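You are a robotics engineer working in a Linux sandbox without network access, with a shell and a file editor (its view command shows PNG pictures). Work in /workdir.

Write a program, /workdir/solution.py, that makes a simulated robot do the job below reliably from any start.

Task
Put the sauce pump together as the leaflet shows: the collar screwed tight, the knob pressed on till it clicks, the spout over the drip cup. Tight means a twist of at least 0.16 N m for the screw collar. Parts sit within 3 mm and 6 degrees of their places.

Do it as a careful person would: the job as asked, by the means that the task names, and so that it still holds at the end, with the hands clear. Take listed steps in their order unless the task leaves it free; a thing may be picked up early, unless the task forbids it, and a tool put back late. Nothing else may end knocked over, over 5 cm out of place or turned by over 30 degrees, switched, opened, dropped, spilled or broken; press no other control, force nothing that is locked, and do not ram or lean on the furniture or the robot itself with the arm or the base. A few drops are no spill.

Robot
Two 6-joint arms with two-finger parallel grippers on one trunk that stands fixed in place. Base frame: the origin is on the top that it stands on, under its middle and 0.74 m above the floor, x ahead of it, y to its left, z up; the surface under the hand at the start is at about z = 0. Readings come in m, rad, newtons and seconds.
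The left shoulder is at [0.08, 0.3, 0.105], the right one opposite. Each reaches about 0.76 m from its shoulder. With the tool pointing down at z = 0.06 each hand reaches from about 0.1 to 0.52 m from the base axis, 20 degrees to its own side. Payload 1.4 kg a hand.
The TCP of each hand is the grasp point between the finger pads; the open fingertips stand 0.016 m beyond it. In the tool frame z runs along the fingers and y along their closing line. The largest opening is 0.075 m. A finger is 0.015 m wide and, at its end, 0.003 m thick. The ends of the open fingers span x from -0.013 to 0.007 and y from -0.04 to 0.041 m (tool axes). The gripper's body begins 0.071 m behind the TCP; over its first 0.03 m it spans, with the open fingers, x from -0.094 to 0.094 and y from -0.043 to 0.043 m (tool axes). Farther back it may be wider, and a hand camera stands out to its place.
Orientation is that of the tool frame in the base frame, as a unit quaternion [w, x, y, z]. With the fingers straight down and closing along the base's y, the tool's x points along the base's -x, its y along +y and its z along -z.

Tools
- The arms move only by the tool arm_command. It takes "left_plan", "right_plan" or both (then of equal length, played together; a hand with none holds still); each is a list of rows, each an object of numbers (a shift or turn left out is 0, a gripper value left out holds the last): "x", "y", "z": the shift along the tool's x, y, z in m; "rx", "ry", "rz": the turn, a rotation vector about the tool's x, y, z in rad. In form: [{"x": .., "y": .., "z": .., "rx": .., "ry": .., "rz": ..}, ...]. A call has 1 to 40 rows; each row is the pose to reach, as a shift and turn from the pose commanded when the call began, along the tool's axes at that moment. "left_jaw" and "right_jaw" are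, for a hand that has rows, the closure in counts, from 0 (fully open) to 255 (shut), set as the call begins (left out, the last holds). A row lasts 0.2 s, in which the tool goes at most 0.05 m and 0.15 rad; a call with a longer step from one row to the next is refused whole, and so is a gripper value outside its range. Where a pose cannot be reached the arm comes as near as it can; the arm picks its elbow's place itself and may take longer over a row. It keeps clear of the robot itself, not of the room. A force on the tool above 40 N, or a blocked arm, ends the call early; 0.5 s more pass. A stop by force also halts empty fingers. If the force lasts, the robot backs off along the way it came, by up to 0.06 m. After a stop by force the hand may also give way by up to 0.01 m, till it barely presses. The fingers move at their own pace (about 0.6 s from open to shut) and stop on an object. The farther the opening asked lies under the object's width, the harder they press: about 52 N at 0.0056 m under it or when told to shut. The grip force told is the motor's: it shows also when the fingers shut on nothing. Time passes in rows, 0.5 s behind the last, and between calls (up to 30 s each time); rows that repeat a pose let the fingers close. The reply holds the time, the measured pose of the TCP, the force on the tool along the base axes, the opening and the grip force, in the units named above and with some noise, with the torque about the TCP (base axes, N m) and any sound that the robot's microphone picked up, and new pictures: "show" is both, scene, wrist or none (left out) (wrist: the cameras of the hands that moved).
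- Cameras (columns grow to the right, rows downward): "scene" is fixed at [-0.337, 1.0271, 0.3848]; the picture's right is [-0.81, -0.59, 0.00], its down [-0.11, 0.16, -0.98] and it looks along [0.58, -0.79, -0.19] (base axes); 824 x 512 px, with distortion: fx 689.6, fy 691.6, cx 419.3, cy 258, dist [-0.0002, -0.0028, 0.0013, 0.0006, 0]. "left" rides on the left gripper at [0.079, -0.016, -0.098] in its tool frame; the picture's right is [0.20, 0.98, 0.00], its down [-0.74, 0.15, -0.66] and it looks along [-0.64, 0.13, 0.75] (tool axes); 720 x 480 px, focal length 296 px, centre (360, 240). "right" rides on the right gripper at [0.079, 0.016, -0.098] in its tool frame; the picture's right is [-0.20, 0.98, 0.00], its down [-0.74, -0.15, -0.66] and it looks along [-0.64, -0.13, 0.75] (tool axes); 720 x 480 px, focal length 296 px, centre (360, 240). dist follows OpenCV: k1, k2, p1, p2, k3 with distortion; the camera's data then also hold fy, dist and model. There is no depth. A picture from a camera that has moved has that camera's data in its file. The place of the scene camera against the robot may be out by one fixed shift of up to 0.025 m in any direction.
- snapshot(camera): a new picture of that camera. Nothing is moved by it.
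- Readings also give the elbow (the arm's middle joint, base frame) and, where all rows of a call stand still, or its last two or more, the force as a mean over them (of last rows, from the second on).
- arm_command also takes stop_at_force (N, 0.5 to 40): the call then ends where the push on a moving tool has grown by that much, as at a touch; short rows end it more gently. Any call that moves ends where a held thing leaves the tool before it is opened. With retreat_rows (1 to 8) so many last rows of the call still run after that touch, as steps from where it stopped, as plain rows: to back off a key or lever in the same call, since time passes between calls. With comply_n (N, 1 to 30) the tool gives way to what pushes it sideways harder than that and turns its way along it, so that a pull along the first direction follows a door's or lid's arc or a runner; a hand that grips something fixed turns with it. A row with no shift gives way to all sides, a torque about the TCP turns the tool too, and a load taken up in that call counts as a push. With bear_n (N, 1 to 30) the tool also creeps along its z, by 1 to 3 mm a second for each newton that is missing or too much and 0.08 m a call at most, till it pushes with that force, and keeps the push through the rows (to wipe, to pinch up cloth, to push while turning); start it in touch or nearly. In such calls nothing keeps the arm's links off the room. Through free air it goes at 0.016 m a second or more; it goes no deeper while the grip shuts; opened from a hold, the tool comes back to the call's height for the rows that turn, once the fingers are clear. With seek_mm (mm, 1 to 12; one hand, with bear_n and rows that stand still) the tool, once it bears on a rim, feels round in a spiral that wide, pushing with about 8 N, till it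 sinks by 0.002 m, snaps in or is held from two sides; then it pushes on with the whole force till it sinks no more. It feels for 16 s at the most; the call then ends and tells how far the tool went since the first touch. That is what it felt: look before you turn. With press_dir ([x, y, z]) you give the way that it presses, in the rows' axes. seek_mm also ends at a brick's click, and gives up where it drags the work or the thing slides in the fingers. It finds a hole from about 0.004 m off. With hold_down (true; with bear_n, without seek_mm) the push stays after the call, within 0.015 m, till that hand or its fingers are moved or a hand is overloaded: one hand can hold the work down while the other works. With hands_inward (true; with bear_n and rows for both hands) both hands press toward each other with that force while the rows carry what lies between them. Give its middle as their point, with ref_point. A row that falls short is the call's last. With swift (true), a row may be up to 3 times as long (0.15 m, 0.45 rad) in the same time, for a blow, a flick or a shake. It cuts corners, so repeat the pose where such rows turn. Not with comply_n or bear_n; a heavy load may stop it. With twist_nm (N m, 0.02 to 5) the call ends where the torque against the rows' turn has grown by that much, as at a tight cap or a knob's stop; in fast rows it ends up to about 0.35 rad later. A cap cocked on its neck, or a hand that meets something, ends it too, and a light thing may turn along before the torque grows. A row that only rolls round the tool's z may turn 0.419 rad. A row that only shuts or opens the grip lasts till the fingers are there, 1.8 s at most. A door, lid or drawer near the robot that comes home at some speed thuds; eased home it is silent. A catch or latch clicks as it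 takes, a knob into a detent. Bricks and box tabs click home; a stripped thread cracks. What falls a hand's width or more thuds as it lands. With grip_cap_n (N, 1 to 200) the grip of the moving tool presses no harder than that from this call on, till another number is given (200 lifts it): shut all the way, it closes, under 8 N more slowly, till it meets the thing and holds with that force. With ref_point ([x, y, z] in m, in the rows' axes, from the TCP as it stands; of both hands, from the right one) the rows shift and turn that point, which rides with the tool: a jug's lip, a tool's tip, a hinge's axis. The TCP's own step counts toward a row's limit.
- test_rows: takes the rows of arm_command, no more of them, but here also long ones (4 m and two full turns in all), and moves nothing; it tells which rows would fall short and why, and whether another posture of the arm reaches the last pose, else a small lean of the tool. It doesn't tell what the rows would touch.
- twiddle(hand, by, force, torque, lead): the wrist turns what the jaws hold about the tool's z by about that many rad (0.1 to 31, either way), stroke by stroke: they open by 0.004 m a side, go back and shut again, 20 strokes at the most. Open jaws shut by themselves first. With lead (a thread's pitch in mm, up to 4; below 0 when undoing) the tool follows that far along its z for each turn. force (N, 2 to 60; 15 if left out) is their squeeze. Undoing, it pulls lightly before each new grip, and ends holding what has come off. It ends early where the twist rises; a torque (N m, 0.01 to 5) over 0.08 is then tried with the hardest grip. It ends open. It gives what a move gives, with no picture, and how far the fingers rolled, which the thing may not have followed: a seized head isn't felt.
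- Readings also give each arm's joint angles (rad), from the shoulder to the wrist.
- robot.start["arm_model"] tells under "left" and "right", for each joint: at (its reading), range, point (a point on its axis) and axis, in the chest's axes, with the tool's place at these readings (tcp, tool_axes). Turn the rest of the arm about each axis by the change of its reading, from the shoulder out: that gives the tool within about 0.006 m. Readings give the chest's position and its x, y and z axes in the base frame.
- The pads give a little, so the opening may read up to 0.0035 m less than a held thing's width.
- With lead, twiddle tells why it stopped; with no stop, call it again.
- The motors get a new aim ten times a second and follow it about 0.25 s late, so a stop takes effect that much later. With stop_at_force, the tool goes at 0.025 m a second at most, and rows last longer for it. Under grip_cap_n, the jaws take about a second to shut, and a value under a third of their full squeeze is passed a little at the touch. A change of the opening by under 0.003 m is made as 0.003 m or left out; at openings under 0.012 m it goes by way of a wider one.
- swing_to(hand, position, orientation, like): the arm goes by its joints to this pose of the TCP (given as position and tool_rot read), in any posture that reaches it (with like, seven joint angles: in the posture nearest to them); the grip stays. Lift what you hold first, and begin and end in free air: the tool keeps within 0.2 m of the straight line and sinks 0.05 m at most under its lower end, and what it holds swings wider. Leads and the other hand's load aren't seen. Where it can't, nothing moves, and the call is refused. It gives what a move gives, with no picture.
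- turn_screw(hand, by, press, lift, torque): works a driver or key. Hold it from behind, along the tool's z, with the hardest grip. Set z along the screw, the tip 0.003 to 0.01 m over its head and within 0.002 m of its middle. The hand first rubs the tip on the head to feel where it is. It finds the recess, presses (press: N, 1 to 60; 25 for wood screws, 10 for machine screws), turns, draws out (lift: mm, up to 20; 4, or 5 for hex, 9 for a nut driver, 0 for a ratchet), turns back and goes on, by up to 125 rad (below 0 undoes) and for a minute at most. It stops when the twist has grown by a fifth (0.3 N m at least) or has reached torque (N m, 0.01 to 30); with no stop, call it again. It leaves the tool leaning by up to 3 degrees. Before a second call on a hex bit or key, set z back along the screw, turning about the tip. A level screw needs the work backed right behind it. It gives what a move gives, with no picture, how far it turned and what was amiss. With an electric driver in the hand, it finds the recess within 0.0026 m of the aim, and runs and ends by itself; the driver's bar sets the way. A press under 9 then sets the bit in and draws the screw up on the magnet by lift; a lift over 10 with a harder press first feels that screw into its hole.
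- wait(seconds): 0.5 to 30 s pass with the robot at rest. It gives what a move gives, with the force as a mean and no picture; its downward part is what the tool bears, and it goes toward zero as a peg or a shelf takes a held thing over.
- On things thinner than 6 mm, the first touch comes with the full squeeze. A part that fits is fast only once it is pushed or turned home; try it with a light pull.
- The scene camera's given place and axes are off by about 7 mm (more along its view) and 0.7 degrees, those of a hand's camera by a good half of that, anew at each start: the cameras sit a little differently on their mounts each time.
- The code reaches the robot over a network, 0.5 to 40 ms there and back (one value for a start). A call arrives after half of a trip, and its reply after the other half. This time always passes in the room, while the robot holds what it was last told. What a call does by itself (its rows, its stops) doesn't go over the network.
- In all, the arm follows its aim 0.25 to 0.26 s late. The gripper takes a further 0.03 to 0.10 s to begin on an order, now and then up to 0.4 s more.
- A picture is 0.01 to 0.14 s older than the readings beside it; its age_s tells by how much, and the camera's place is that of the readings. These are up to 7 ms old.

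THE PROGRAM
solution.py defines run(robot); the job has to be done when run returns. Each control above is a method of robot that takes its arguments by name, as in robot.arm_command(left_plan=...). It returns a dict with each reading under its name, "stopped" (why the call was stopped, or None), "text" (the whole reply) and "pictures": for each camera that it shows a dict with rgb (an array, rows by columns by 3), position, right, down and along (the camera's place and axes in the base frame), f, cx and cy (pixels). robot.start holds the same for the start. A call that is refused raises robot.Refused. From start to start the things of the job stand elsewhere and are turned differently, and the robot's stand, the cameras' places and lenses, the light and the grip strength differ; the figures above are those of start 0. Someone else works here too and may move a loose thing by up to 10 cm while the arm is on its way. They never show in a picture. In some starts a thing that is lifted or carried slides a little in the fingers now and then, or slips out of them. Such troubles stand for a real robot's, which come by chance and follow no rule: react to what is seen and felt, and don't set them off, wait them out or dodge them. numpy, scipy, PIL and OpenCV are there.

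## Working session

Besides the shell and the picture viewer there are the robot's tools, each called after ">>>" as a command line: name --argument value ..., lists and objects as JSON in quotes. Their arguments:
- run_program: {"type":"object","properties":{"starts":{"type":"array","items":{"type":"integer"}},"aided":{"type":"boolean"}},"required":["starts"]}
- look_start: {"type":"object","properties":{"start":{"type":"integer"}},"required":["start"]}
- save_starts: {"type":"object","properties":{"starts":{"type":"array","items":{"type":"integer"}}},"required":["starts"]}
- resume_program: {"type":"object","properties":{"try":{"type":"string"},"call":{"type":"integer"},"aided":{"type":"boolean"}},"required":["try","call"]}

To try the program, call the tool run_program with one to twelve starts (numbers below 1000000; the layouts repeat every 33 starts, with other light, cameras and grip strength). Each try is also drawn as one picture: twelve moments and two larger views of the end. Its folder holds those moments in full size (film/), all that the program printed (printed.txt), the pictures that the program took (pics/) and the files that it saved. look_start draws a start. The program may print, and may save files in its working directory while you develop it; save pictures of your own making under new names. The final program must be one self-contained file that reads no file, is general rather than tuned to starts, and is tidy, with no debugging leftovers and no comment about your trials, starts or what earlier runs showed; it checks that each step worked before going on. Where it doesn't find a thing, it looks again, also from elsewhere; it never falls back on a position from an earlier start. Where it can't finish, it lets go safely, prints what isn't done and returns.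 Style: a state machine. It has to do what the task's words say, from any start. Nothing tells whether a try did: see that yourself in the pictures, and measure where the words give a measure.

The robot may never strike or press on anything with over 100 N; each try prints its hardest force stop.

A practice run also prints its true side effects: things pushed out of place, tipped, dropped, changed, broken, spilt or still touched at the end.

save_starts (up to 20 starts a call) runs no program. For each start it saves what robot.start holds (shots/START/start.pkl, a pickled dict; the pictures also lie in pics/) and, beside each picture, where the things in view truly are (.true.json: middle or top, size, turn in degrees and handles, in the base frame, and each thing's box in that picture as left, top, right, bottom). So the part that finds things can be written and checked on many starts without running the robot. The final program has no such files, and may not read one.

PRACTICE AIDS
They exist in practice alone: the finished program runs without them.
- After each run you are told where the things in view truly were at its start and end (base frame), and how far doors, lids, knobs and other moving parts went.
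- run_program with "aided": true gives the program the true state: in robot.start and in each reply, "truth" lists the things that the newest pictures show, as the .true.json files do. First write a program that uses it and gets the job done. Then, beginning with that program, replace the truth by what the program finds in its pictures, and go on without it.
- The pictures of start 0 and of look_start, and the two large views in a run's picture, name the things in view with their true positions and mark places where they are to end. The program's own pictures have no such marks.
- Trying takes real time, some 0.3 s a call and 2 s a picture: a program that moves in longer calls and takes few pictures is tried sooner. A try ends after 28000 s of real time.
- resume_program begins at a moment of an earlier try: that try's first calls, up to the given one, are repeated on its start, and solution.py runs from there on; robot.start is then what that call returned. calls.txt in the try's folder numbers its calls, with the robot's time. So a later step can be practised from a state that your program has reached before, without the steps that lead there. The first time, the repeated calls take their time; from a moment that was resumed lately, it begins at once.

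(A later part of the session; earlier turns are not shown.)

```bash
    def search(jacobian, offsets, beliefs, root, vague):
        """The step that lays most points on edges, by sampling ever more narrowly."""
        some = slice(None, None, len(jacobian) // 110 + 1)
        moves, offsets, beliefs = (np.float32(a[some]) for a in (jacobian @ root, offsets, beliefs))
        random, mean, width = np.random.default_rng(0), np.zeros(6), 1.2 * np.eye(6)
        for tolerance in np.geomspace(np.clip(vague, 2.5, 5), 1.8, 3 if vague < 2.5 else 6):
            tries = np.float32(mean + random.normal(size=(260, 6)) @ width.T)
            misses = (offsets - (tries @ moves.T)[..., None]) / np.float32(tolerance)
            scores = (beliefs * np.maximum(1 - misses ** 2, 0)).max(2).sum(1) - 0.8 * (tries ** 2).sum(1)
            best = tries[np.argsort(-scores)[:16]]
            mean, width = best[:8].mean(0), np.linalg.cholesky(1.3 * np.cov(best.T) + 1e-3 * np.eye(6))
        return root @ mean

    def settle(self, edges, offsets, beliefs, root):
        jacobian, weights, prior = edges.jacobian, edges.weights(), np.linalg.inv(root @ root.T)
        for width in (1.3, 1.3, 1.0, 1.0, 0.8, 0.8, 0.7):
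            misses = offsets - (jacobian @ self.step)[:, None]
            shares = beliefs * np.exp(-0.5 * (misses / width) ** 2)
            total = shares.sum(1) + 1e-9
            weighted = jacobian.T * (weights * total / (total + 0.15))
            self.information, self.pull = weighted @ jacobian, weighted @ ((shares * offsets).sum(1) / total)
            self.step = np.linalg.solve(self.information + prior, self.pull)
        hits = [(beliefs * np.exp(-0.5 * ((misses + aside) / 0.9) ** 2)).max(1) @ weights / weights.sum()
                for aside in (0, -4.5, -2.8, 2.8, 4.5)]
        self.count, self.quality = weights.sum(), hits[0] - np.mean(hits[1:])


class Belief:
    def __init__(self, start):
        self.arms = {side: Arm(side, 24 * k, start) for k, side in enumerate(SIDES)}
        self.bodies = {name: Body(name, kind.shape, 48 + 6 * k + np.arange(6), kind)
                       for k, (name, kind) in enumerate(KINDS.items())}
        self.covariance = np.diag(np.r_[ERROR_SPREAD, ERROR_SPREAD, np.zeros(STATES - 48)] ** 2)
        for arm in self.arms.values():
            at_tool = adjoint(inverse(arm.world())) @ arm.twist()
            self.fuse(at_tool, np.diag([(4 * MM) ** -2] * 3 + [0] * 3), np.zeros(6), np.zeros((6, 6)))

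    def known(self):
        return [body for body in self.bodies.values() if body.known()]

    def held(self, arm):
        return next((body for body in self.known() if body.carrier is arm), None)

    def reset(self, states, covariance):
        self.covariance[states], self.covariance[:, states] = 0, 0
        self.covariance[np.ix_(states, states)] = covariance

    def put(self, body, carrier, place, doubt):
        """Say anew where a thing is on its carrier."""
        body.carrier, body.pose = carrier, place
        self.reset(body.states, doubt)

    def loosen(self, body, doubt):
        self.covariance[np.ix_(body.states, body.states)] += doubt

    def stirred(self, arm, travel=0.0):
        """An arm has moved: its joints lie anew in their play, and it bends a little differently."""
        arm.error[PLAY] = 0
        self.reset(arm.states[PLAY], np.diag(PLAY_SPREAD ** 2))
        self.covariance[arm.states[OFFSETS], arm.states[OFFSETS]] += DRIFT_PER_RADIAN ** 2 * travel

    def shift(self, step):
        for arm in self.arms.values():
            arm.error += step[arm.states]
        for body in self.known():
            body.pose = nudged(body.pose, step[body.states])

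    def fuse(self, matrix, information, pull, noise):
        """Take in what was measured of matrix @ states, given in information form."""
        reach = self.covariance @ matrix.T
        gain = reach @ np.linalg.inv(np.eye(6) + information @ (matrix @ reach + noise))
        self.shift(gain @ pull)
        self.covariance -= gain @ information @ reach.T
        self.covariance = (self.covariance + self.covariance.T) / 2

    def doubt(self, body, other_twist):
        """The covariance of a thing's pose against something else, along the thing's own axes."""
        matrix = adjoint(inverse(body.world())) @ (body.twist() - other_twist)
        return matrix, matrix @ self.covariance @ matrix.T

    def screens(self, picture, tool, without):
        """All that may hide a thing in this picture."""
        return ([(body.shape, body.world()) for body in self.known() if body is not without]
                + [(shape, tool @ place) for shape, place in picture.arm.pieces(picture.opening)])

    def fit(self, picture, body, extra=0.0):
        """Fit one thing to a picture of the arm's present posture, and learn from it if it is there."""
        arm = picture.arm
        camera, place = arm.camera_at(arm.joints()), body.world()
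        matrix, doubt = self.doubt(body, arm.twist(camera=True))
        sight = body.shape.middle - (inverse(place) @ camera)[:3, 3]
        noise = spread(0.1, 0.12)
        noise[:3, :3] += 0.004 ** 2 * np.outer(sight, sight)
        fit = Fit(picture, camera, body.shape, place, self.screens(picture, arm.world(), body), doubt + noise + extra)
        fit.good = fit.count >= 12 and fit.quality > good_quality(body.name)
        if fit.good:
            if np.any(extra):
                self.loosen(body, extra)
            self.fuse(matrix, fit.information, fit.pull, noise)
        return fit

    def observe(self, picture, bodies):
        """Fit several things to a picture, those with the plainest edges first."""
        picture.arm.reading = picture.reading
        return {body.name: self.fit(picture, body) for body in self.known() if body in bodies}

    def observe_fingers(self, picture):
        """The wide open fingers show how the camera sits on the hand."""
        fingers = Body("fingers", PALM)
        fingers.carrier, fingers.pose = picture.arm, np.eye(4)
        return self.fit(picture, fingers)

    def calibrate(self, pictures):
        """Find the arms' errors from the spots that pairs of pictures have in common."""
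        features, pairs = [picture.features() for picture in pictures], []
        for i, j in itertools.combinations(range(len(pictures)), 2):
            (rays_i, looks_i), (rays_j, looks_j) = features[i], features[j]
            if min(len(rays_i), len(rays_j)) < 8 or pictures[i].camera()[:3, 2] @ pictures[j].camera()[:3, 2] < 0.4:
                continue
            alike = looks_i @ looks_j.T
            partners, rows = alike.argmax(1), np.arange(len(alike))
            second, first = np.partition(alike, -2, axis=1)[:, -2:].T
            sure = (alike.argmax(0)[partners] == rows) & (first > 0.9) & (1 - first < 0.6 * (1 - second))
            if sure.sum() >= 8:
                pairs.append((i, j, rays_i[sure], rays_j[partners[sure]]))
        prior, total = np.linalg.inv(self.covariance[:48, :48]), np.zeros(48)
        for width in (25, 25, 12, 12, 6, 6, 3, 3, 1.5, 1.5, 1, 1):
            cameras = [picture.camera() for picture in pictures]
            twists = [p.arm.twist(p.reading + p.arm.offsets, camera=True)[:, :48] for p in pictures]
            information, pull = prior.copy(), -prior @ total
            for i, j, rays_i, rays_j in pairs:
                a, b = rays_i @ cameras[i][:3, :3].T, rays_j @ cameras[j][:3, :3].T
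                line = cameras[j][:3, 3] - cameras[i][:3, 3]
                normal, both = np.cross(line, a), np.cross(a, b)
                scale = pictures[i].focal / np.sqrt((normal ** 2 + np.cross(line, b) ** 2).sum(1) + 1e-5)
                misses = (normal * b).sum(1) * scale
                jacobian = np.c_[both, np.cross(cameras[j][:3, 3], both) + np.cross(b, normal)] * scale[:, None]
                weighted = jacobian.T / (1 + (misses / width) ** 2) ** 2 / width ** 2
                plays = np.c_[twists[i][:, pictures[i].arm.states[PLAY]], twists[j][:, pictures[j].arm.states[PLAY]]]
                damping = np.linalg.inv(np.eye(6) + weighted @ jacobian @ (plays * 6e-5 @ plays.T))
                matrix = twists[j] - twists[i]
                matrix[:, [*range(6, 12), *range(30, 36)]] = 0
                information += matrix.T @ damping @ weighted @ jacobian @ matrix
                pull -= matrix.T @ damping @ weighted @ misses
            step = np.linalg.solve(information, pull)
            total += step
            self.shift(np.r_[step, np.zeros(STATES - 48)])
        self.covariance[:48, :48] = np.linalg.inv(prior + (information - prior) / 3)


def good_quality(name):
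    return {"spring": 0.1, "base": 0.2, "spout": 0.2, "plunger": 0.22, "barrel": 0.22}.get(name, 0.25)


E
cat > src/g_driver.py <<'E'
# ---------------------------------------------------------------------------
# Driver: turns true joint angles into the robot's rows.
# ---------------------------------------------------------------------------

STIFFNESS = np.array([80.0, 80.0, 80.0, 10.0, 10.0, 10.0])
WIDEST = 0.075


class Halted(Exception):
    """A motion ended before its last row."""


class Driver:
    def __init__(self, robot, belief):
        self.robot, self.belief, self.reply = robot, belief, robot.start

    def call(self, arm, name, **arguments):
        before = arm.reading
        self.reply = getattr(self.robot, name)(**arguments)
        for each in self.belief.arms.values():
            each.read(self.reply)
        self.belief.stirred(arm, np.abs(arm.reading - before).max())
        return self.reply

    def rows(self, arm, aims):
        back = inverse(arm.chain.forward(arm.aim))
        steps = [step_between(np.eye(4), back @ tool) for tool in arm.chain.forward(np.array(aims))]
        return [dict(zip(("x", "y", "z", "rx", "ry", "rz"), map(float, step))) for step in steps]

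    def play(self, arm, path, opening=None, **options):
        """One row for each posture of the path. Raises Halted where the robot stops or falls short."""
        aims = np.array(path) - arm.offsets
        if opening is not None:
            options[f"{arm.side}_jaw"] = int(round(255 * np.clip(1 - opening / WIDEST, 0, 1)))
        for first in range(0, len(aims), 40):
            some = aims[first:first + 40]
            reply = self.call(arm, "arm_command", **{f"{arm.side}_plan": self.rows(arm, some)}, **options)
            arm.aim = some[-1]
            if reply["stopped"] or "out of reach" in reply["text"]:
                arm.aim, arm.aim_known = arm.reading, False
                raise Halted(reply["stopped"] or "out of reach")

    def follow(self, arm, corners, pace=1.0, rest=2, **options):
        """Go from the present aim through some postures, starting and ending gently."""
        corners = np.array([arm.aim + arm.offsets, *corners])
        fine = np.concatenate([corners[:1]] + [np.linspace(a, b, 13)[1:] for a, b in zip(corners, corners[1:])])
        tools = arm.chain.forward(fine)
        shifts = np.linalg.norm(np.diff(tools[:, :3, 3], axis=0), axis=1) / 0.042
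        turns = np.linalg.norm(turn_vector(np.swapaxes(tools[:-1, :3, :3], 1, 2) @ tools[1:, :3, :3]), axis=1) / 0.13
        way = np.r_[0, np.cumsum(np.maximum(shifts, turns) / pace + 1e-9)]
        speeds = np.ones(int(way[-1] + 1.9))
        speeds[0] = speeds[-1] = 0.55
        marks = np.cumsum(speeds) * way[-1] / speeds.sum()
        path = np.array([np.interp(marks, way, column) for column in fine.T]).T
        self.play(arm, [*path] + [path[-1]] * rest, **options)

    def stay(self, arm, count, **options):
        self.play(arm, [arm.aim + arm.offsets] * count, **options)

    def pin(self, arm):
        """In free air, make sure that the robot aims where this program thinks it does."""
        if not arm.aim_known:
            tool = arm.chain.forward(arm.aim)
            x, y, z, w = map(float, Rotation.from_matrix(tool[:3, :3]).as_quat())
            try:
                reply = self.call(arm, "swing_to", hand=arm.side, position=tool[:3, 3].tolist(),
                                  orientation=[w, x, y, z])
                arm.aim_known = not reply["stopped"]
            except self.robot.Refused:
                pass

    def allows(self, arm, postures):
        """Whether the robot itself would reach these postures, one after the other."""
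        rows = self.rows(arm, np.array(postures) - arm.offsets)
        try:
            return "fall short" not in self.robot.test_rows(**{f"{arm.side}_plan": rows})["text"]
        except self.robot.Refused:
            return False

    def picture(self, arm):
        return Picture(self.robot.snapshot(camera=arm.side)["pictures"][arm.side], arm)


E
cat > mk.py <<'E'
import glob,sys
src=''.join(open(f).read() for f in sorted(glob.glob('/workdir/dev/src/*.py'))).rstrip()+'\n'
open('/workdir/dev/sol.py','w').write(src)
if len(sys.argv)>1:
    tail='' if sys.argv[1]=='final' else "\n\nexec(open('/workdir/dev/hooks.py').read())\n"+''.join(open(f'/workdir/dev/{n}.py').read() for n in sys.argv[2:])
    open('/workdir/solution.py','w').write(src+tail)
E
cat > hooks.py <<'E'
import pickle as _pk, time as _time, traceback as _tb, resource as _rs
np.set_printoptions(precision=2,suppress=True,linewidth=170)
cv2.setNumThreads(1)
def _strip(r):
    r=dict(r);r['pictures']={k:{a:b for a,b in p.items() if a!='rgb'} for k,p in r.get('pictures',{}).items()};return r
class Recorder:
    def __init__(s,robot):
        s._r=robot;s.start=robot.start;s.Refused=robot.Refused;s.f=open('log.pkl','wb');s.n=0;s.truth={};s._put('start',{},robot.start)
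    def _put(s,name,k,r):
        _pk.dump((name,k,_strip(r)),s.f);s.f.flush()
        for t in r.get('truth') or []: s.truth[t['name'].split()[-1]]=t
    def __getattr__(s,name):
        def f(**k):
            r=getattr(s._r,name)(**k);s.n+=1;s._put(name,k,r);return r
        return f
E
cat > surv.py <<'E'
def ring_posture(arm, bearing, radius, height, tilt, roll=0.0, lean=0.0):
    s=arm.chain.sign;bearing*=s*DEG
    rotation=tool_rotation(bearing,tilt*DEG)@about(EX,s*lean*DEG)@about(EZ,s*roll*DEG)
    return arm.joints_for(pose(arm.chain.root*[1,1,0]+[radius*np.cos(bearing),radius*np.sin(bearing),height],rotation))
SURVEY=[(45,.23,.27,28,0),(20,.25,.27,28,0),(-5,.25,.27,28,0),(-30,.25,.27,28,0),(-55,.25,.27,28,0),(-80,.23,.27,28,0),
 (-85,.21,.225,18,-80),(-60,.22,.225,18,-80),(-35,.22,.225,18,-80),(-10,.22,.225,18,-80),(15,.22,.225,18,-80),(40,.21,.225,18,-80),
 (15,.3,.23,22,60),(-35,.35,.25,30,35,12)]
def run(robot):
    robot=Recorder(robot);B=Belief(robot.start);D=Driver(robot,B)
    for arm in B.arms.values():
        T=arm.world();hd=np.arctan2(-T[1,0],-T[0,0]);p=T[:3,3]
        way=[arm.joints_for(pose(p+[0,0,dz],tool_rotation(hd,t*DEG))) for dz,t in ((.025,3),(.05,9),(.085,17),(.12,25))]
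        print(arm.side,p,hd,joint_room(np.array(way)))
        D.follow(arm,way,rest=0);D.pin(arm);D.follow(arm,[ring_posture(arm,0,.25,.27,28),ring_posture(arm,*SURVEY[0])],rest=0)
    for arm in B.arms.values():
        for s in SURVEY:
            try: D.follow(arm,[ring_posture(arm,*s)]);D.picture(arm)
            except Halted as e: print(s,e);D.pin(arm)
        D.follow(arm,[ring_posture(arm,-20,.25,.27,28),ring_posture(arm,*SURVEY[0])],rest=0)
E
python mk.py dev surv; cat > /tmp/s.py <<'E'
import sys;sys.path.insert(0,'/workdir/dev')
from sol import *
import pickle,json,glob,expl
exec(open('/workdir/dev/surv.py').read())
for s in range(32):
    st=pickle.load(open(f'/workdir/shots/{s}/start.pkl','rb'));B=Belief(st);T={}
    for f in glob.glob(f'/workdir/shots/{s}/pics/*.true.json'):
        for t in json.load(open(f))['things']: T[t['name']]=t
    o=[]
    for h,arm in B.arms.items():
        Q=[ring_posture(arm,*x) for x in SURVEY];c=[expl.clear(h,arm.tool_at(q),list(T.values())) for q in Q]
        o.append((arm.world()[:3,3].round(2).tolist(),round(min(c),3),int(np.argmin(c))))
    if s==0: print(joint_room(np.array(Q)).round(2))
    if min(x[1] for x in o)<.03 or abs(o[0][0][0]-.4)>.01 or abs(o[1][0][0]-.4)>.01 or s==0: print(s,o)
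E
python /tmp/s.py; ls ../runs/013_start10/pics | head -5
```

```text
[0.09 0.11 0.11 0.11 0.11 0.09 0.07 0.09 0.09 0.09 0.09 0.07 0.21 0.28]
0 [([0.4, 0.3, 0.12], np.float64(-0.031), 5), ([0.4, -0.3, 0.13], np.float64(-0.031), 5)]
1 [([0.4, 0.3, 0.13], np.float64(-0.031), 5), ([0.31, -0.3, 0.14], np.float64(-0.031), 5)]
2 [([0.4, 0.3, 0.13], np.float64(-0.031), 5), ([0.4, -0.3, 0.13], np.float64(-0.031), 5)]
3 [([0.4, 0.3, 0.13], np.float64(-0.031), 5), ([0.4, -0.3, 0.13], np.float64(-0.031), 5)]
4 [([0.4, 0.3, 0.13], np.float64(-0.031), 5), ([0.4, -0.3, 0.13], np.float64(-0.031), 5)]
5 [([0.39, 0.22, 0.13], np.float64(-0.031), 5), ([0.4, -0.3, 0.13], np.float64(-0.031), 5)]
6 [([0.4, 0.3, 0.13], np.float64(-0.031), 5), ([0.4, -0.3, 0.13], np.float64(-0.031), 5)]
7 [([0.16, 0.54, 0.13], np.float64(-0.031), 5), ([0.4, -0.3, 0.13], np.float64(-0.031), 5)]
8 [([0.4, 0.3, 0.12], np.float64(-0.031), 5), ([0.4, -0.3, 0.13], np.float64(-0.031), 5)]
9 [([0.4, 0.3, 0.12], np.float64(-0.031), 5), ([0.4, -0.3, 0.13], np.float64(-0.031), 5)]
10 [([0.4, 0.3, 0.13], np.float64(-0.031), 5), ([0.4, -0.3, 0.13], np.float64(-0.031), 5)]
11 [([0.4, 0.3, 0.13], np.float64(-0.031), 5), ([0.4, -0.3, 0.13], np.float64(-0.031), 5)]
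12 [([0.4, 0.3, 0.13], np.float64(-0.031), 5), ([0.4, -0.3, 0.13], np.float64(-0.031), 5)]
13 [([0.4, 0.3, 0.12], np.float64(-0.031), 5), ([0.4, -0.3, 0.13], np.float64(-0.031), 5)]
14 [([0.4, 0.3, 0.13], np.float64(-0.031), 5), ([0.4, -0.3, 0.13], np.float64(-0.031), 5)]
15 [([0.4, 0.3, 0.12], np.float64(-0.031), 5), ([0.4, -0.3, 0.13], np.float64(-0.031), 5)]
16 [([0.4, 0.3, 0.13], np.float64(-0.031), 5), ([0.4, -0.3, 0.13], np.float64(-0.031), 5)]
17 [([0.4, 0.3, 0.14], np.float64(-0.031), 5), ([0.4, -0.3, 0.13], np.float64(-0.031), 5)]
18 [([0.4, 0.3, 0.13], np.float64(-0.031), 5), ([0.4, -0.3, 0.13], np.float64(-0.031), 5)]
19 [([0.4, 0.3, 0.13], np.float64(-0.031), 5), ([0.4, -0.3, 0.13], np.float64(-0.031), 5)]
20 [([0.4, 0.3, 0.13], np.float64(-0.031), 5), ([0.4, -0.3, 0.13], np.float64(-0.031), 5)]
21 [([0.4, 0.3, 0.12], np.float64(-0.031), 5), ([0.4, -0.3, 0.13], np.float64(-0.031), 5)]
22 [([0.4, 0.3, 0.13], np.float64(-0.031), 5), ([0.4, -0.3, 0.13], np.float64(-0.031), 5)]
23 [([0.4, 0.3, 0.13], np.float64(-0.031), 5), ([0.4, -0.3, 0.13], np.float64(-0.031), 5)]
24 [([0.4, 0.3, 0.12], np.float64(-0.031), 5), ([0.4, -0.3, 0.13], np.float64(-0.031), 5)]
25 [([0.4, 0.3, 0.13], np.float64(-0.031), 5), ([0.4, -0.3, 0.13], np.float64(-0.031), 5)]
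26 [([0.4, 0.3, 0.12], np.float64(-0.031), 5), ([0.4, -0.3, 0.13], np.float64(-0.031), 5)]
27 [([0.4, 0.3, 0.13], np.float64(-0.031), 5), ([0.4, -0.3, 0.13], np.float64(-0.031), 5)]
28 [([0.4, 0.3, 0.11], np.float64(-0.031), 5), ([0.4, -0.3, 0.13], np.float64(-0.031), 5)]
29 [([0.4, 0.3, 0.13], np.float64(-0.031), 5), ([0.4, -0.3, 0.13], np.float64(-0.031), 5)]
30 [([0.4, 0.3, 0.13], np.float64(-0.031), 5), ([0.4, -0.3, 0.13], np.float64(-0.031), 5)]
31 [([0.4, 0.3, 0.12], np.float64(-0.031), 5), ([0.4, -0.3, 0.13], np.float64(-0.031), 5)]
000_left.json
000_left.png
000_right.json
000_right.png
000_scene.json
```

```bash
cd /workdir/dev
sed -i 's/(np.hypot(P\[:,0\],P\[:,1\])-.06).min(),//' expl.py; sed -i 's/(-80,.23,.27,28,0)/(-76,.23,.27,28,0)/' surv.py; sed -i 's/min(x\[1\] for x in o)<.03 or.*:/min(x[1] for x in o)<.035:/' /tmp/s.py; python /tmp/s.py | head; python mk.py dev surv
```

```text
[0.09 0.11 0.11 0.11 0.11 0.09 0.07 0.09 0.09 0.09 0.09 0.07 0.21 0.28]
0 [([0.4, 0.3, 0.12], np.float64(0.019), 0), ([0.4, -0.3, 0.13], np.float64(0.019), 0)]
1 [([0.4, 0.3, 0.13], np.float64(0.019), 0), ([0.31, -0.3, 0.14], np.float64(0.019), 0)]
2 [([0.4, 0.3, 0.13], np.float64(0.019), 0), ([0.4, -0.3, 0.13], np.float64(0.019), 0)]
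3 [([0.4, 0.3, 0.13], np.float64(0.019), 0), ([0.4, -0.3, 0.13], np.float64(0.019), 0)]
4 [([0.4, 0.3, 0.13], np.float64(0.019), 0), ([0.4, -0.3, 0.13], np.float64(0.019), 0)]
5 [([0.39, 0.22, 0.13], np.float64(0.019), 0), ([0.4, -0.3, 0.13], np.float64(0.019), 0)]
6 [([0.4, 0.3, 0.13], np.float64(0.019), 0), ([0.4, -0.3, 0.13], np.float64(0.019), 0)]
7 [([0.16, 0.54, 0.13], np.float64(0.019), 0), ([0.4, -0.3, 0.13], np.float64(0.019), 0)]
8 [([0.4, 0.3, 0.12], np.float64(0.019), 0), ([0.4, -0.3, 0.13], np.float64(0.019), 0)]
```

>>> run_program --starts '[0,1,5,7,8,11,22,25,31,20,14,28]' --aided true

```text
start 0: the program ran to its end; ended at 80 s after 64 calls; force stops 0; side effects: none; picture: runs/014_start0/film.png
truly, at the start (base frame, m): pump base middle [0.373, 0.062, 0.019], turned 89.0 degrees; sauce jar middle [0.244, 0.39, 0.05], turned 114.0 degrees; drip cup middle [0.136, 0.144, 0.01], turned 177.0 degrees; pump lid middle [0.505, 0.354, 0.007], turned -67.0 degrees; pump barrel middle [0.31, 0.194, 0.052], turned -157.0 degrees; valve ball middle [0.466, 0.178, 0.008], turned 24.0 degrees; pump plunger middle [0.289, -0.184, 0.043], turned -37.0 degrees; portion ring middle [0.445, -0.342, 0.007], turned -112.0 degrees; pump spout middle [0.394, -0.232, 0.077], turned -88.0 degrees; screw collar middle [0.257, -0.35, 0.009], turned 33.0 degrees; pump knob middle [0.127, -0.161, 0.014], turned -63.0 degrees; drying holder middle [0.41, -0.156, 0.029], turned -88.0 degrees; leaflet middle [0.607, 0.042, 0.133], turned -90.0 degrees
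truly, at the end (base frame, m): pump base middle [0.373, 0.062, 0.019], turned 89.0 degrees; sauce jar middle [0.244, 0.39, 0.05], turned 114.0 degrees; drip cup middle [0.136, 0.144, 0.01], turned 177.0 degrees; pump lid middle [0.505, 0.354, 0.007], turned -67.0 degrees; pump barrel middle [0.31, 0.194, 0.052], turned -157.0 degrees; pump spring middle [0.337, -0.064, 0.011], turned -95.0 degrees; pump plunger middle [0.289, -0.184, 0.043], turned -37.0 degrees; portion ring middle [0.445, -0.342, 0.007], turned -112.0 degrees; pump spout middle [0.394, -0.232, 0.077], turned -88.0 degrees; screw collar middle [0.257, -0.35, 0.009], turned 33.0 degrees; pump knob middle [0.127, -0.161, 0.014], turned -63.0 degrees
left [0.4  0.3  0.12] 0.008029827412801428 [0.11 0.14 0.17 0.2 ]
right [ 0.4  -0.3   0.13] -0.008031955789581624 [0.06 0.08 0.11 0.14]

start 1: the program ran to its end; ended at 80 s after 64 calls; force stops 0; side effects: none; picture: runs/014_start1/film.png
truly, at the start (base frame, m): pump base middle [0.307, 0.014, 0.019], turned -77.0 degrees; sauce jar middle [0.228, 0.427, 0.05], turned -94.0 degrees; drip cup middle [0.094, 0.072, 0.01], turned -162.0 degrees; pump lid middle [0.288, 0.207, 0.007], turned -11.0 degrees; pump barrel middle [0.177, 0.261, 0.052], turned -136.0 degrees; valve ball middle [0.479, -0.014, 0.008], turned -157.0 degrees; pump spring middle [0.158, -0.048, 0.031], turned 2.0 degrees; pump plunger middle [0.139, -0.205, 0.043], turned -85.0 degrees; portion ring middle [0.311, -0.203, 0.007], turned 38.0 degrees; pump spout middle [0.393, -0.265, 0.077], turned -83.0 degrees; screw collar middle [0.381, 0.173, 0.009], turned -146.0 degrees; pump knob middle [0.075, -0.084, 0.014], turned -82.0 degrees; drying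 holder middle [0.401, -0.188, 0.029], turned -83.0 degrees; leaflet middle [0.599, 0.05, 0.133], turned -90.0 degrees
truly, at the end (base frame, m): pump base middle [0.307, 0.014, 0.019], turned -77.0 degrees; sauce jar middle [0.228, 0.427, 0.05], turned -94.0 degrees; drip cup middle [0.094, 0.072, 0.01], turned -162.0 degrees; pump lid middle [0.288, 0.207, 0.007], turned -11.0 degrees; pump barrel middle [0.177, 0.261, 0.052], turned -136.0 degrees; valve ball middle [0.479, -0.014, 0.008], turned -157.0 degrees; pump spring middle [0.158, -0.048, 0.031], turned 2.0 degrees; pump plunger middle [0.139, -0.205, 0.043], turned -85.0 degrees; portion ring middle [0.311, -0.203, 0.007], turned 38.0 degrees; pump spout middle [0.393, -0.265, 0.077], turned -83.0 degrees; screw collar middle [0.381, 0.173, 0.009], turned -146.0 degrees; pump knob middle [0.075, -0.084, 0.014], turned -82.0 degrees; drying holder middle [0.401, -0.188, 0.029], turned -83.0 degrees
left [0.4  0.3  0.13] 0.008031955789581626 [0.05 0.07 0.1  0.13]
right [ 0.31 -0.3   0.14] -0.006017981512158635 [0.12 0.11 0.1  0.1 ]

start 5: the program ran to its end; ended at 82 s after 64 calls; force stops 0; side effects: none; picture: runs/014_start5/film.png
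truly, at the start (base frame, m): pump base middle [0.425, -0.154, 0.019], turned -42.0 degrees; sauce jar middle [0.278, 0.157, 0.05], turned 22.0 degrees; drip cup middle [0.22, -0.292, 0.01], turned -72.0 degrees; pump lid middle [0.363, 0.006, 0.007], turned 30.0 degrees; pump barrel middle [0.186, 0.117, 0.052], turned -52.0 degrees; valve ball middle [0.515, -0.384, 0.008], turned -148.0 degrees; pump spring middle [0.522, -0.189, 0.031], turned 143.0 degrees; pump plunger middle [0.319, -0.369, 0.043], turned 51.0 degrees; portion ring middle [0.49, -0.316, 0.007], turned -84.0 degrees; pump spout middle [0.657, -0.385, 0.077], turned -51.0 degrees; screw collar middle [0.282, -0.145, 0.009], turned -161.0 degrees; pump knob middle [0.517, -0.491, 0.014], turned -120.0 degrees; drying holder middle [0.623, -0.316, 0.029], turned -51.0 degrees; leaflet middle [0.644, -0.007, 0.133], turned -44.0 degrees
truly, at the end (base frame, m): pump base middle [0.425, -0.154, 0.019], turned -42.0 degrees; sauce jar middle [0.278, 0.157, 0.05], turned 22.0 degrees; drip cup middle [0.22, -0.292, 0.01], turned -72.0 degrees; pump lid middle [0.363, 0.006, 0.007], turned 30.0 degrees; pump barrel middle [0.186, 0.117, 0.052], turned -52.0 degrees; valve ball middle [0.515, -0.384, 0.008], turned -148.0 degrees; pump spring middle [0.522, -0.189, 0.031], turned 143.0 degrees; pump plunger middle [0.319, -0.369, 0.043], turned 51.0 degrees; portion ring middle [0.49, -0.316, 0.007], turned -84.0 degrees; pump spout middle [0.657, -0.385, 0.077], turned -51.0 degrees; screw collar middle [0.282, -0.145, 0.009], turned -161.0 degrees; pump knob middle [0.517, -0.491, 0.014], turned -120.0 degrees
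left [0.39 0.22 0.13] -0.007969831252573683 [0.06 0.08 0.1  0.13]
right [ 0.4  -0.3   0.13] 0.001976013236256707 [0.06 0.08 0.11 0.14]

start 7: the program crashed; ended at 1 s after 1 calls; force stops 0; side effects: none; picture: runs/014_start7/film.png
truly, at the start (base frame, m): pump base middle [0.307, 0.278, 0.019], turned -91.0 degrees; sauce jar middle [0.395, 0.6, 0.05], turned -10.0 degrees; drip cup middle [0.2, 0.424, 0.01], turned 141.0 degrees; pump lid middle [0.332, 0.455, 0.007], turned -64.0 degrees; pump barrel middle [0.252, 0.564, 0.052], turned -168.0 degrees; valve ball middle [0.422, 0.14, 0.008], turned 6.0 degrees; pump spring middle [0.128, 0.17, 0.031], turned -101.0 degrees; pump plunger middle [0.135, 0.012, 0.043], turned 146.0 degrees; portion ring middle [0.241, -0.148, 0.007], turned 17.0 degrees; pump spout middle [0.407, -0.059, 0.077], turned -58.0 degrees; screw collar middle [0.156, 0.331, 0.009], turned -9.0 degrees; pump knob middle [0.106, -0.075, 0.014], turned -36.0 degrees; drying holder middle [0.383, 0.014, 0.029], turned -58.0 degrees
truly, at the end (base frame, m): pump base middle [0.307, 0.278, 0.019], turned -91.0 degrees; sauce jar middle [0.395, 0.6, 0.05], turned -10.0 degrees; drip cup middle [0.2, 0.424, 0.01], turned 141.0 degrees; pump lid middle [0.332, 0.455, 0.007], turned -64.0 degrees; pump barrel middle [0.252, 0.564, 0.052], turned -168.0 degrees; valve ball middle [0.422, 0.14, 0.008], turned 6.0 degrees; pump spring middle [0.128, 0.17, 0.031], turned -101.0 degrees; pump plunger middle [0.135, 0.012, 0.043], turned 146.0 degrees; portion ring middle [0.241, -0.148, 0.007], turned 17.0 degrees; screw collar middle [0.156, 0.331, 0.009], turned -9.0 degrees; pump knob middle [0.106, -0.075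, 0.014], turned -36.0 degrees; drying holder middle [0.383, 0.014, 0.029], turned -58.0 degrees
left [0.16 0.54 0.13] 0.007970086284534834 [ 0.12  0.05 -0.05 -0.17]
Traceback (most recent call last):
  File "solution.py", line 1010, in run
    D.follow(arm,way,rest=0);D.pin(arm);D.follow(arm,[ring_posture(arm,0,.25,.27,28),ring_posture(arm,*SURVEY[0])],rest=0)
    ~~~~~~~~^^^^^^^^^^^^^^^^
  File "solution.py", line 967, in follow
    self.play(arm, [*path] + [path[-1]] * rest, **options)
    ~~~~~~~~~^^^^^^^^^^^^^^^^^^^^^^^^^^^^^^^^^^^^^^^^^^^^^
  File "solution.py", line 953, in play
    raise Halted(reply["stopped"] or "out of reach")
<run_path>.Halted: out of reach

start 8: the program ran to its end; ended at 82 s after 64 calls; force stops 0; side effects: none; picture: runs/014_start8/film.png
truly, at the start (base frame, m): pump base middle [0.254, -0.028, 0.019], turned -6.0 degrees; sauce jar middle [0.326, 0.411, 0.05], turned -23.0 degrees; drip cup middle [0.098, 0.136, 0.01], turned -49.0 degrees; pump lid middle [0.404, 0.206, 0.007], turned 100.0 degrees; pump barrel middle [0.289, 0.215, 0.052], turned 100.0 degrees; valve ball middle [0.327, -0.345, 0.008], turned -6.0 degrees; pump spring middle [0.239, -0.382, 0.031], turned -82.0 degrees; pump plunger middle [0.301, -0.283, 0.043], turned -49.0 degrees; portion ring middle [0.413, -0.359, 0.007], turned -170.0 degrees; pump spout middle [0.416, -0.223, 0.077], turned -129.0 degrees; screw collar middle [0.105, -0.134, 0.009], turned 141.0 degrees; pump knob middle [0.232, -0.239, 0.014], turned -58.0 degrees; drying holder middle [0.433, -0.165, 0.029], turned -93.0 degrees; leaflet middle [0.588, -0.023, 0.133], turned -90.0 degrees
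truly, at the end (base frame, m): pump base middle [0.254, -0.028, 0.019], turned -6.0 degrees; sauce jar middle [0.326, 0.411, 0.05], turned -23.0 degrees; drip cup middle [0.098, 0.136, 0.01], turned -49.0 degrees; pump lid middle [0.404, 0.206, 0.007], turned 100.0 degrees; pump barrel middle [0.289, 0.215, 0.052], turned 100.0 degrees; valve ball middle [0.327, -0.345, 0.008], turned -6.0 degrees; pump spring middle [0.239, -0.382, 0.031], turned -82.0 degrees; pump plunger middle [0.301, -0.283, 0.043], turned -49.0 degrees; portion ring middle [0.413, -0.359, 0.007], turned -170.0 degrees; pump spout middle [0.416, -0.223, 0.077], turned -129.0 degrees; screw collar middle [0.105, -0.134, 0.009], turned 141.0 degrees; pump knob middle [0.232, -0.239, 0.014], turned -58.0 degrees
left [0.4  0.3  0.12] 0.008039883043986893 [0.08 0.11 0.14 0.17]
right [ 0.4  -0.3   0.13] -0.008031955789581624 [0.06 0.08 0.11 0.14]

start 11: the program ran to its end; ended at 81 s after 64 calls; force stops 0; side effects: none; picture: runs/014_start11/film.png
truly, at the start (base frame, m): pump base middle [0.394, -0.081, 0.019], turned -6.0 degrees; sauce jar middle [0.208, -0.179, 0.05], turned -10.0 degrees; drip cup middle [0.057, 0.142, 0.01], turned 74.0 degrees; pump lid middle [0.134, -0.02, 0.007], turned -68.0 degrees; pump barrel middle [0.321, 0.131, 0.052], turned -67.0 degrees; valve ball middle [0.478, -0.295, 0.008], turned 163.0 degrees; pump spring middle [0.191, -0.519, 0.031], turned 178.0 degrees; pump plunger middle [0.493, -0.357, 0.043], turned -8.0 degrees; portion ring middle [0.265, -0.287, 0.007], turned 4.0 degrees; pump spout middle [0.356, -0.457, 0.077], turned -95.0 degrees; screw collar middle [0.136, -0.455, 0.009], turned 62.0 degrees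; pump knob middle [0.241, -0.41, 0.014], turned -8.0 degrees; drying holder middle [0.38, -0.383, 0.029], turned -95.0 degrees; leaflet middle [0.589, -0.099, 0.133], turned -92.0 degrees
truly, at the end (base frame, m): pump base middle [0.394, -0.081, 0.019], turned -6.0 degrees; sauce jar middle [0.208, -0.179, 0.05], turned -10.0 degrees; drip cup middle [0.057, 0.142, 0.01], turned 74.0 degrees; pump lid middle [0.134, -0.02, 0.007], turned -68.0 degrees; pump barrel middle [0.321, 0.131, 0.052], turned -67.0 degrees; valve ball middle [0.478, -0.295, 0.008], turned 163.0 degrees; pump spring middle [0.191, -0.519, 0.031], turned 178.0 degrees; pump plunger middle [0.493, -0.357, 0.043], turned -8.0 degrees; portion ring middle [0.265, -0.287, 0.007], turned 4.0 degrees; pump spout middle [0.356, -0.457, 0.077], turned -95.0 degrees; screw collar middle [0.136, -0.455, 0.009], turned 62.0 degrees; pump knob middle [0.241, -0.41, 0.014], turned -8.0 degrees; drying holder middle [0.38, -0.383, 0.029], turned -95.0 degrees
left [0.4  0.3  0.13] 0.008039883043986899 [0.06 0.09 0.12 0.15]
right [ 0.4  -0.3   0.13] -0.008031955789581624 [0.06 0.08 0.11 0.14]

start 22: the program ran to its end; ended at 83 s after 64 calls; force stops 0; side effects: none; picture: runs/014_start22/film.png
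truly, at the start (base frame, m): pump base middle [0.333, -0.205, 0.019], turned 88.0 degrees; sauce jar middle [0.367, 0.147, 0.05], turned -141.0 degrees; drip cup middle [0.121, 0.004, 0.01], turned 32.0 degrees; pump lid middle [0.397, -0.036, 0.007], turned 157.0 degrees; pump barrel middle [0.215, -0.033, 0.052], turned -69.0 degrees; valve ball middle [0.197, -0.382, 0.008], turned 179.0 degrees; pump spring middle [0.445, -0.36, 0.011], turned -78.0 degrees; pump plunger middle [0.142, -0.403, 0.043], turned -132.0 degrees; portion ring middle [0.109, -0.143, 0.007], turned -119.0 degrees; pump spout middle [0.39, -0.504, 0.077], turned -78.0 degrees; screw collar middle [0.288, -0.055, 0.009], turned 2.0 degrees; pump knob middle [0.264, -0.329, 0.014], turned -113.0 degrees; drying holder middle [0.392, -0.427, 0.029], turned -78.0 degrees; leaflet middle [0.597, -0.147, 0.133], turned -89.0 degrees
truly, at the end (base frame, m): pump base middle [0.333, -0.205, 0.019], turned 88.0 degrees; sauce jar middle [0.367, 0.147, 0.05], turned -141.0 degrees; pump lid middle [0.397, -0.036, 0.007], turned 157.0 degrees; pump barrel middle [0.215, -0.033, 0.052], turned -69.0 degrees; valve ball middle [0.197, -0.382, 0.008], turned 179.0 degrees; pump spring middle [0.445, -0.36, 0.011], turned -78.0 degrees; pump plunger middle [0.142, -0.403, 0.043], turned -132.0 degrees; portion ring middle [0.109, -0.143, 0.007], turned -119.0 degrees; pump spout middle [0.39, -0.504, 0.077], turned -78.0 degrees; screw collar middle [0.288, -0.055, 0.009], turned 2.0 degrees; pump knob middle [0.264, -0.329, 0.014], turned -113.0 degrees; drying holder middle [0.392, -0.427, 0.029], turned -78.0 degrees
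left [0.4  0.3  0.13] 0.006023939181712805 [0.07 0.09 0.12 0.15]
right [ 0.4  -0.3   0.13] -0.0060300776644727945 [0.06 0.08 0.11 0.14]

start 25: the program ran to its end; ended at 82 s after 64 calls; force stops 0; side effects: none; picture: runs/014_start25/film.png
truly, at the start (base frame, m): pump base middle [0.276, 0.047, 0.019], turned -84.0 degrees; sauce jar middle [0.325, 0.415, 0.05], turned -35.0 degrees; drip cup middle [0.301, -0.105, 0.01], turned 136.0 degrees; pump lid middle [0.242, 0.221, 0.007], turned -83.0 degrees; pump barrel middle [0.304, 0.297, 0.052], turned -91.0 degrees; valve ball middle [0.376, -0.129, 0.016], turned -180.0 degrees; pump spring middle [0.431, -0.032, 0.031], turned 173.0 degrees; portion ring middle [0.114, -0.119, 0.007], turned -97.0 degrees; pump spout middle [0.375, -0.291, 0.077], turned -96.0 degrees; screw collar middle [0.214, -0.11, 0.009], turned -104.0 degrees; drying holder middle [0.4, -0.218, 0.029], turned -95.0 degrees; leaflet middle [0.569, 0.086, 0.133], turned -94.0 degrees
truly, at the end (base frame, m): pump base middle [0.276, 0.047, 0.019], turned -84.0 degrees; sauce jar middle [0.325, 0.415, 0.05], turned -35.0 degrees; drip cup middle [0.301, -0.105, 0.01], turned 136.0 degrees; pump lid middle [0.242, 0.221, 0.007], turned -83.0 degrees; pump barrel middle [0.304, 0.297, 0.052], turned -91.0 degrees; valve ball middle [0.376, -0.129, 0.016], turned -180.0 degrees; pump spring middle [0.431, -0.032, 0.031], turned 173.0 degrees; pump plunger middle [0.312, -0.185, 0.043], turned -142.0 degrees; portion ring middle [0.114, -0.119, 0.007], turned -97.0 degrees; pump spout middle [0.375, -0.291, 0.077], turned -96.0 degrees; screw collar middle [0.214, -0.11, 0.009], turned -104.0 degrees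; pump knob middle [0.235, -0.224, 0.014], turned -152.0 degrees; drying holder middle [0.4, -0.218, 0.029], turned -95.0 degrees
left [0.4  0.3  0.13] 0.008024012343735622 [0.06 0.09 0.11 0.15]
right [ 0.4  -0.3   0.13] -0.008023699425692183 [0.06 0.09 0.11 0.15]

start 31: the program crashed; ended at 10 s after 6 calls; force stops 1, the hardest at 54 N; side effects: none; picture: runs/014_start31/film.png
truly, at the start (base frame, m): pump base middle [0.273, 0.225, 0.019], turned -85.0 degrees; sauce jar middle [0.466, 0.517, 0.05], turned 1.0 degrees; drip cup middle [0.254, 0.413, 0.01], turned -37.0 degrees; pump lid middle [0.124, 0.456, 0.007], turned -149.0 degrees; pump barrel middle [0.282, 0.537, 0.052], turned -1.0 degrees; valve ball middle [0.272, -0.031, 0.008], turned -102.0 degrees; pump spring middle [0.39, 0.025, 0.039], turned 72.0 degrees; pump plunger middle [0.397, 0.352, 0.043], turned 62.0 degrees; portion ring middle [0.296, -0.007, 0.007], turned 143.0 degrees; pump spout middle [0.407, -0.084, 0.077], turned -74.0 degrees; screw collar middle [0.417, -0.165, 0.009], turned -67.0 degrees; pump knob middle [0.276, 0.097, 0.014], turned 67.0 degrees; leaflet middle [0.596, 0.203, 0.133], turned -90.0 degrees; drying holder middle [0.404, -0.007, 0.029], turned -74.0 degrees
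truly, at the end (base frame, m): pump base middle [0.273, 0.225, 0.019], turned -85.0 degrees; sauce jar middle [0.466, 0.517, 0.05], turned 1.0 degrees; drip cup middle [0.254, 0.413, 0.01], turned -37.0 degrees; pump lid middle [0.124, 0.456, 0.007], turned -149.0 degrees; pump barrel middle [0.282, 0.537, 0.052], turned -1.0 degrees; valve ball middle [0.272, -0.031, 0.008], turned -102.0 degrees; pump spring middle [0.39, 0.025, 0.039], turned 72.0 degrees; pump plunger middle [0.397, 0.352, 0.043], turned 62.0 degrees; portion ring middle [0.296, -0.007, 0.007], turned 143.0 degrees; screw collar middle [0.417, -0.165, 0.009], turned -67.0 degrees; pump knob middle [0.276, 0.097, 0.014], turned 67.0 degrees
left [0.4  0.3  0.12] 0.0060319811299555165 [0.11 0.14 0.17 0.2 ]
right [ 0.4  -0.3   0.13] -0.00602393918171281 [0.06 0.09 0.11 0.14]
Traceback (most recent call last):
  File "solution.py", line 1010, in run
    D.follow(arm,way,rest=0);D.pin(arm);D.follow(arm,[ring_posture(arm,0,.25,.27,28),ring_posture(arm,*SURVEY[0])],rest=0)
                                        ~~~~~~~~^^^^^^^^^^^^^^^^^^^^^^^^^^^^^^^^^^^^^^^^^^^^^^^^^^^^^^^^^^^^^^^^^^^^^^^^^^
  File "solution.py", line 967, in follow
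    self.play(arm, [*path] + [path[-1]] * rest, **options)
    ~~~~~~~~~^^^^^^^^^^^^^^^^^^^^^^^^^^^^^^^^^^^^^^^^^^^^^
  File "solution.py", line 953, in play
    raise Halted(reply["stopped"] or "out of reach")
<run_path>.Halted: stopped in row 10 (right hand): the force on the tool passed its limit at 54 N (the readings are from after the stop); the commanded pose is now the measured one

start 20: the program ran to its end; ended at 82 s after 64 calls; force stops 0; side effects: none; picture: runs/014_start20/film.png
truly, at the start (base frame, m): pump base middle [0.362, -0.033, 0.019], turned -76.0 degrees; sauce jar middle [0.437, 0.249, 0.05], turned -69.0 degrees; drip cup middle [0.142, 0.169, 0.01], turned -93.0 degrees; pump lid middle [0.246, 0.145, 0.007], turned -177.0 degrees; pump barrel middle [0.378, 0.142, 0.052], turned 129.0 degrees; pump spring middle [0.187, -0.206, 0.031], turned -112.0 degrees; pump plunger middle [0.138, 0.052, 0.043], turned -139.0 degrees; portion ring middle [0.341, -0.366, 0.007], turned -68.0 degrees; pump spout middle [0.426, -0.301, 0.077], turned -92.0 degrees; pump knob middle [0.356, -0.481, 0.014], turned 28.0 degrees; drying holder middle [0.438, -0.227, 0.029], turned -85.0 degrees; leaflet middle [0.604, -0.061, 0.133], turned -89.0 degrees
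truly, at the end (base frame, m): pump base middle [0.362, -0.033, 0.019], turned -76.0 degrees; sauce jar middle [0.437, 0.249, 0.05], turned -69.0 degrees; drip cup middle [0.142, 0.169, 0.01], turned -93.0 degrees; pump lid middle [0.246, 0.145, 0.007], turned -177.0 degrees; valve ball middle [0.241, -0.391, 0.008], turned -34.0 degrees; pump spring middle [0.187, -0.206, 0.031], turned -112.0 degrees; pump plunger middle [0.138, 0.052, 0.043], turned -139.0 degrees; portion ring middle [0.341, -0.366, 0.007], turned -68.0 degrees; pump spout middle [0.426, -0.301, 0.077], turned -92.0 degrees; screw collar middle [0.189, -0.276, 0.009], turned -177.0 degrees; pump knob middle [0.356, -0.481, 0.014], turned 28.0 degrees; drying holder middle [0.438, -0.227, 0.029], turned -85.0 degrees
left [0.4  0.3  0.13] 0.008031955789581623 [0.06 0.09 0.11 0.14]
right [ 0.4  -0.3   0.13] -0.008006021091919273 [0.06 0.08 0.11 0.14]

start 14: the program ran to its end; ended at 80 s after 64 calls; force stops 0; side effects: none; picture: runs/014_start14/film.png
truly, at the start (base frame, m): pump base middle [0.292, 0.187, 0.019], turned -91.0 degrees; sauce jar middle [0.516, 0.499, 0.05], turned -82.0 degrees; drip cup middle [0.157, 0.338, 0.01], turned -36.0 degrees; pump lid middle [0.403, 0.366, 0.007], turned -149.0 degrees; pump barrel middle [0.188, 0.479, 0.052], turned 94.0 degrees; pump plunger middle [0.439, 0.209, 0.043], turned 141.0 degrees; portion ring middle [0.216, -0.081, 0.007], turned -22.0 degrees; pump spout middle [0.369, -0.196, 0.077], turned -90.0 degrees; screw collar middle [0.087, 0.133, 0.009], turned -42.0 degrees; pump knob middle [0.14, -0.176, 0.014], turned 42.0 degrees; drying holder middle [0.386, -0.121, 0.029], turned -90.0 degrees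; leaflet middle [0.594, 0.165, 0.133], turned -92.0 degrees
truly, at the end (base frame, m): pump base middle [0.292, 0.187, 0.019], turned -91.0 degrees; sauce jar middle [0.516, 0.499, 0.05], turned -82.0 degrees; drip cup middle [0.157, 0.338, 0.01], turned -36.0 degrees; pump lid middle [0.403, 0.366, 0.007], turned -149.0 degrees; pump barrel middle [0.188, 0.479, 0.052], turned 94.0 degrees; valve ball middle [0.337, -0.026, 0.008], turned 105.0 degrees; pump plunger middle [0.439, 0.209, 0.043], turned 141.0 degrees; portion ring middle [0.216, -0.081, 0.007], turned -22.0 degrees; pump spout middle [0.369, -0.196, 0.077], turned -90.0 degrees; screw collar middle [0.087, 0.133, 0.009], turned -42.0 degrees; pump knob middle [0.14, -0.176, 0.014], turned 42.0 degrees
left [0.4  0.3  0.13] 0.008031955789581621 [0.06 0.09 0.12 0.15]
right [ 0.4  -0.3   0.13] -0.006024023516170455 [0.06 0.08 0.11 0.14]

start 28: the program ran to its end; ended at 81 s after 64 calls; force stops 0; side effects: none; picture: runs/014_start28/film.png
truly, at the start (base frame, m): pump base middle [0.316, -0.188, 0.019], turned 88.0 degrees; sauce jar middle [0.326, 0.0, 0.05], turned 150.0 degrees; drip cup middle [0.195, 0.03, 0.01], turned 100.0 degrees; pump lid middle [0.068, -0.153, 0.007], turned 103.0 degrees; pump barrel middle [0.171, 0.133, 0.052], turned -52.0 degrees; valve ball middle [0.224, -0.428, 0.008], turned 57.0 degrees; pump spring middle [0.464, -0.334, 0.031], turned -170.0 degrees; pump plunger middle [0.196, -0.072, 0.043], turned 119.0 degrees; pump spout middle [0.367, -0.471, 0.077], turned -85.0 degrees; screw collar middle [0.187, -0.333, 0.009], turned -18.0 degrees; pump knob middle [0.249, -0.487, 0.014], turned 101.0 degrees; drying holder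 middle [0.378, -0.395, 0.029], turned -85.0 degrees; leaflet middle [0.603, -0.185, 0.133], turned -91.0 degrees
truly, at the end (base frame, m): pump base middle [0.316, -0.188, 0.019], turned 88.0 degrees; sauce jar middle [0.326, 0.0, 0.05], turned 150.0 degrees; drip cup middle [0.195, 0.03, 0.01], turned 100.0 degrees; pump lid middle [0.068, -0.153, 0.007], turned 103.0 degrees; pump barrel middle [0.171, 0.133, 0.052], turned -52.0 degrees; valve ball middle [0.224, -0.428, 0.008], turned 57.0 degrees; pump spring middle [0.464, -0.334, 0.031], turned -170.0 degrees; pump plunger middle [0.196, -0.072, 0.043], turned 119.0 degrees; portion ring middle [0.298, -0.594, 0.007], turned -88.0 degrees; pump spout middle [0.367, -0.471, 0.077], turned -85.0 degrees; screw collar middle [0.187, -0.333, 0.009], turned -18.0 degrees; pump knob middle [0.249, -0.487, 0.014], turned 101.0 degrees; drying holder middle [0.378, -0.395, 0.029], turned -85.0 degrees
left [0.4  0.3  0.11] 0.008039883043986897 [0.13 0.16 0.19 0.23]
right [ 0.4  -0.3   0.13] -0.00802390001137348 [0.06 0.09 0.11 0.14]
```

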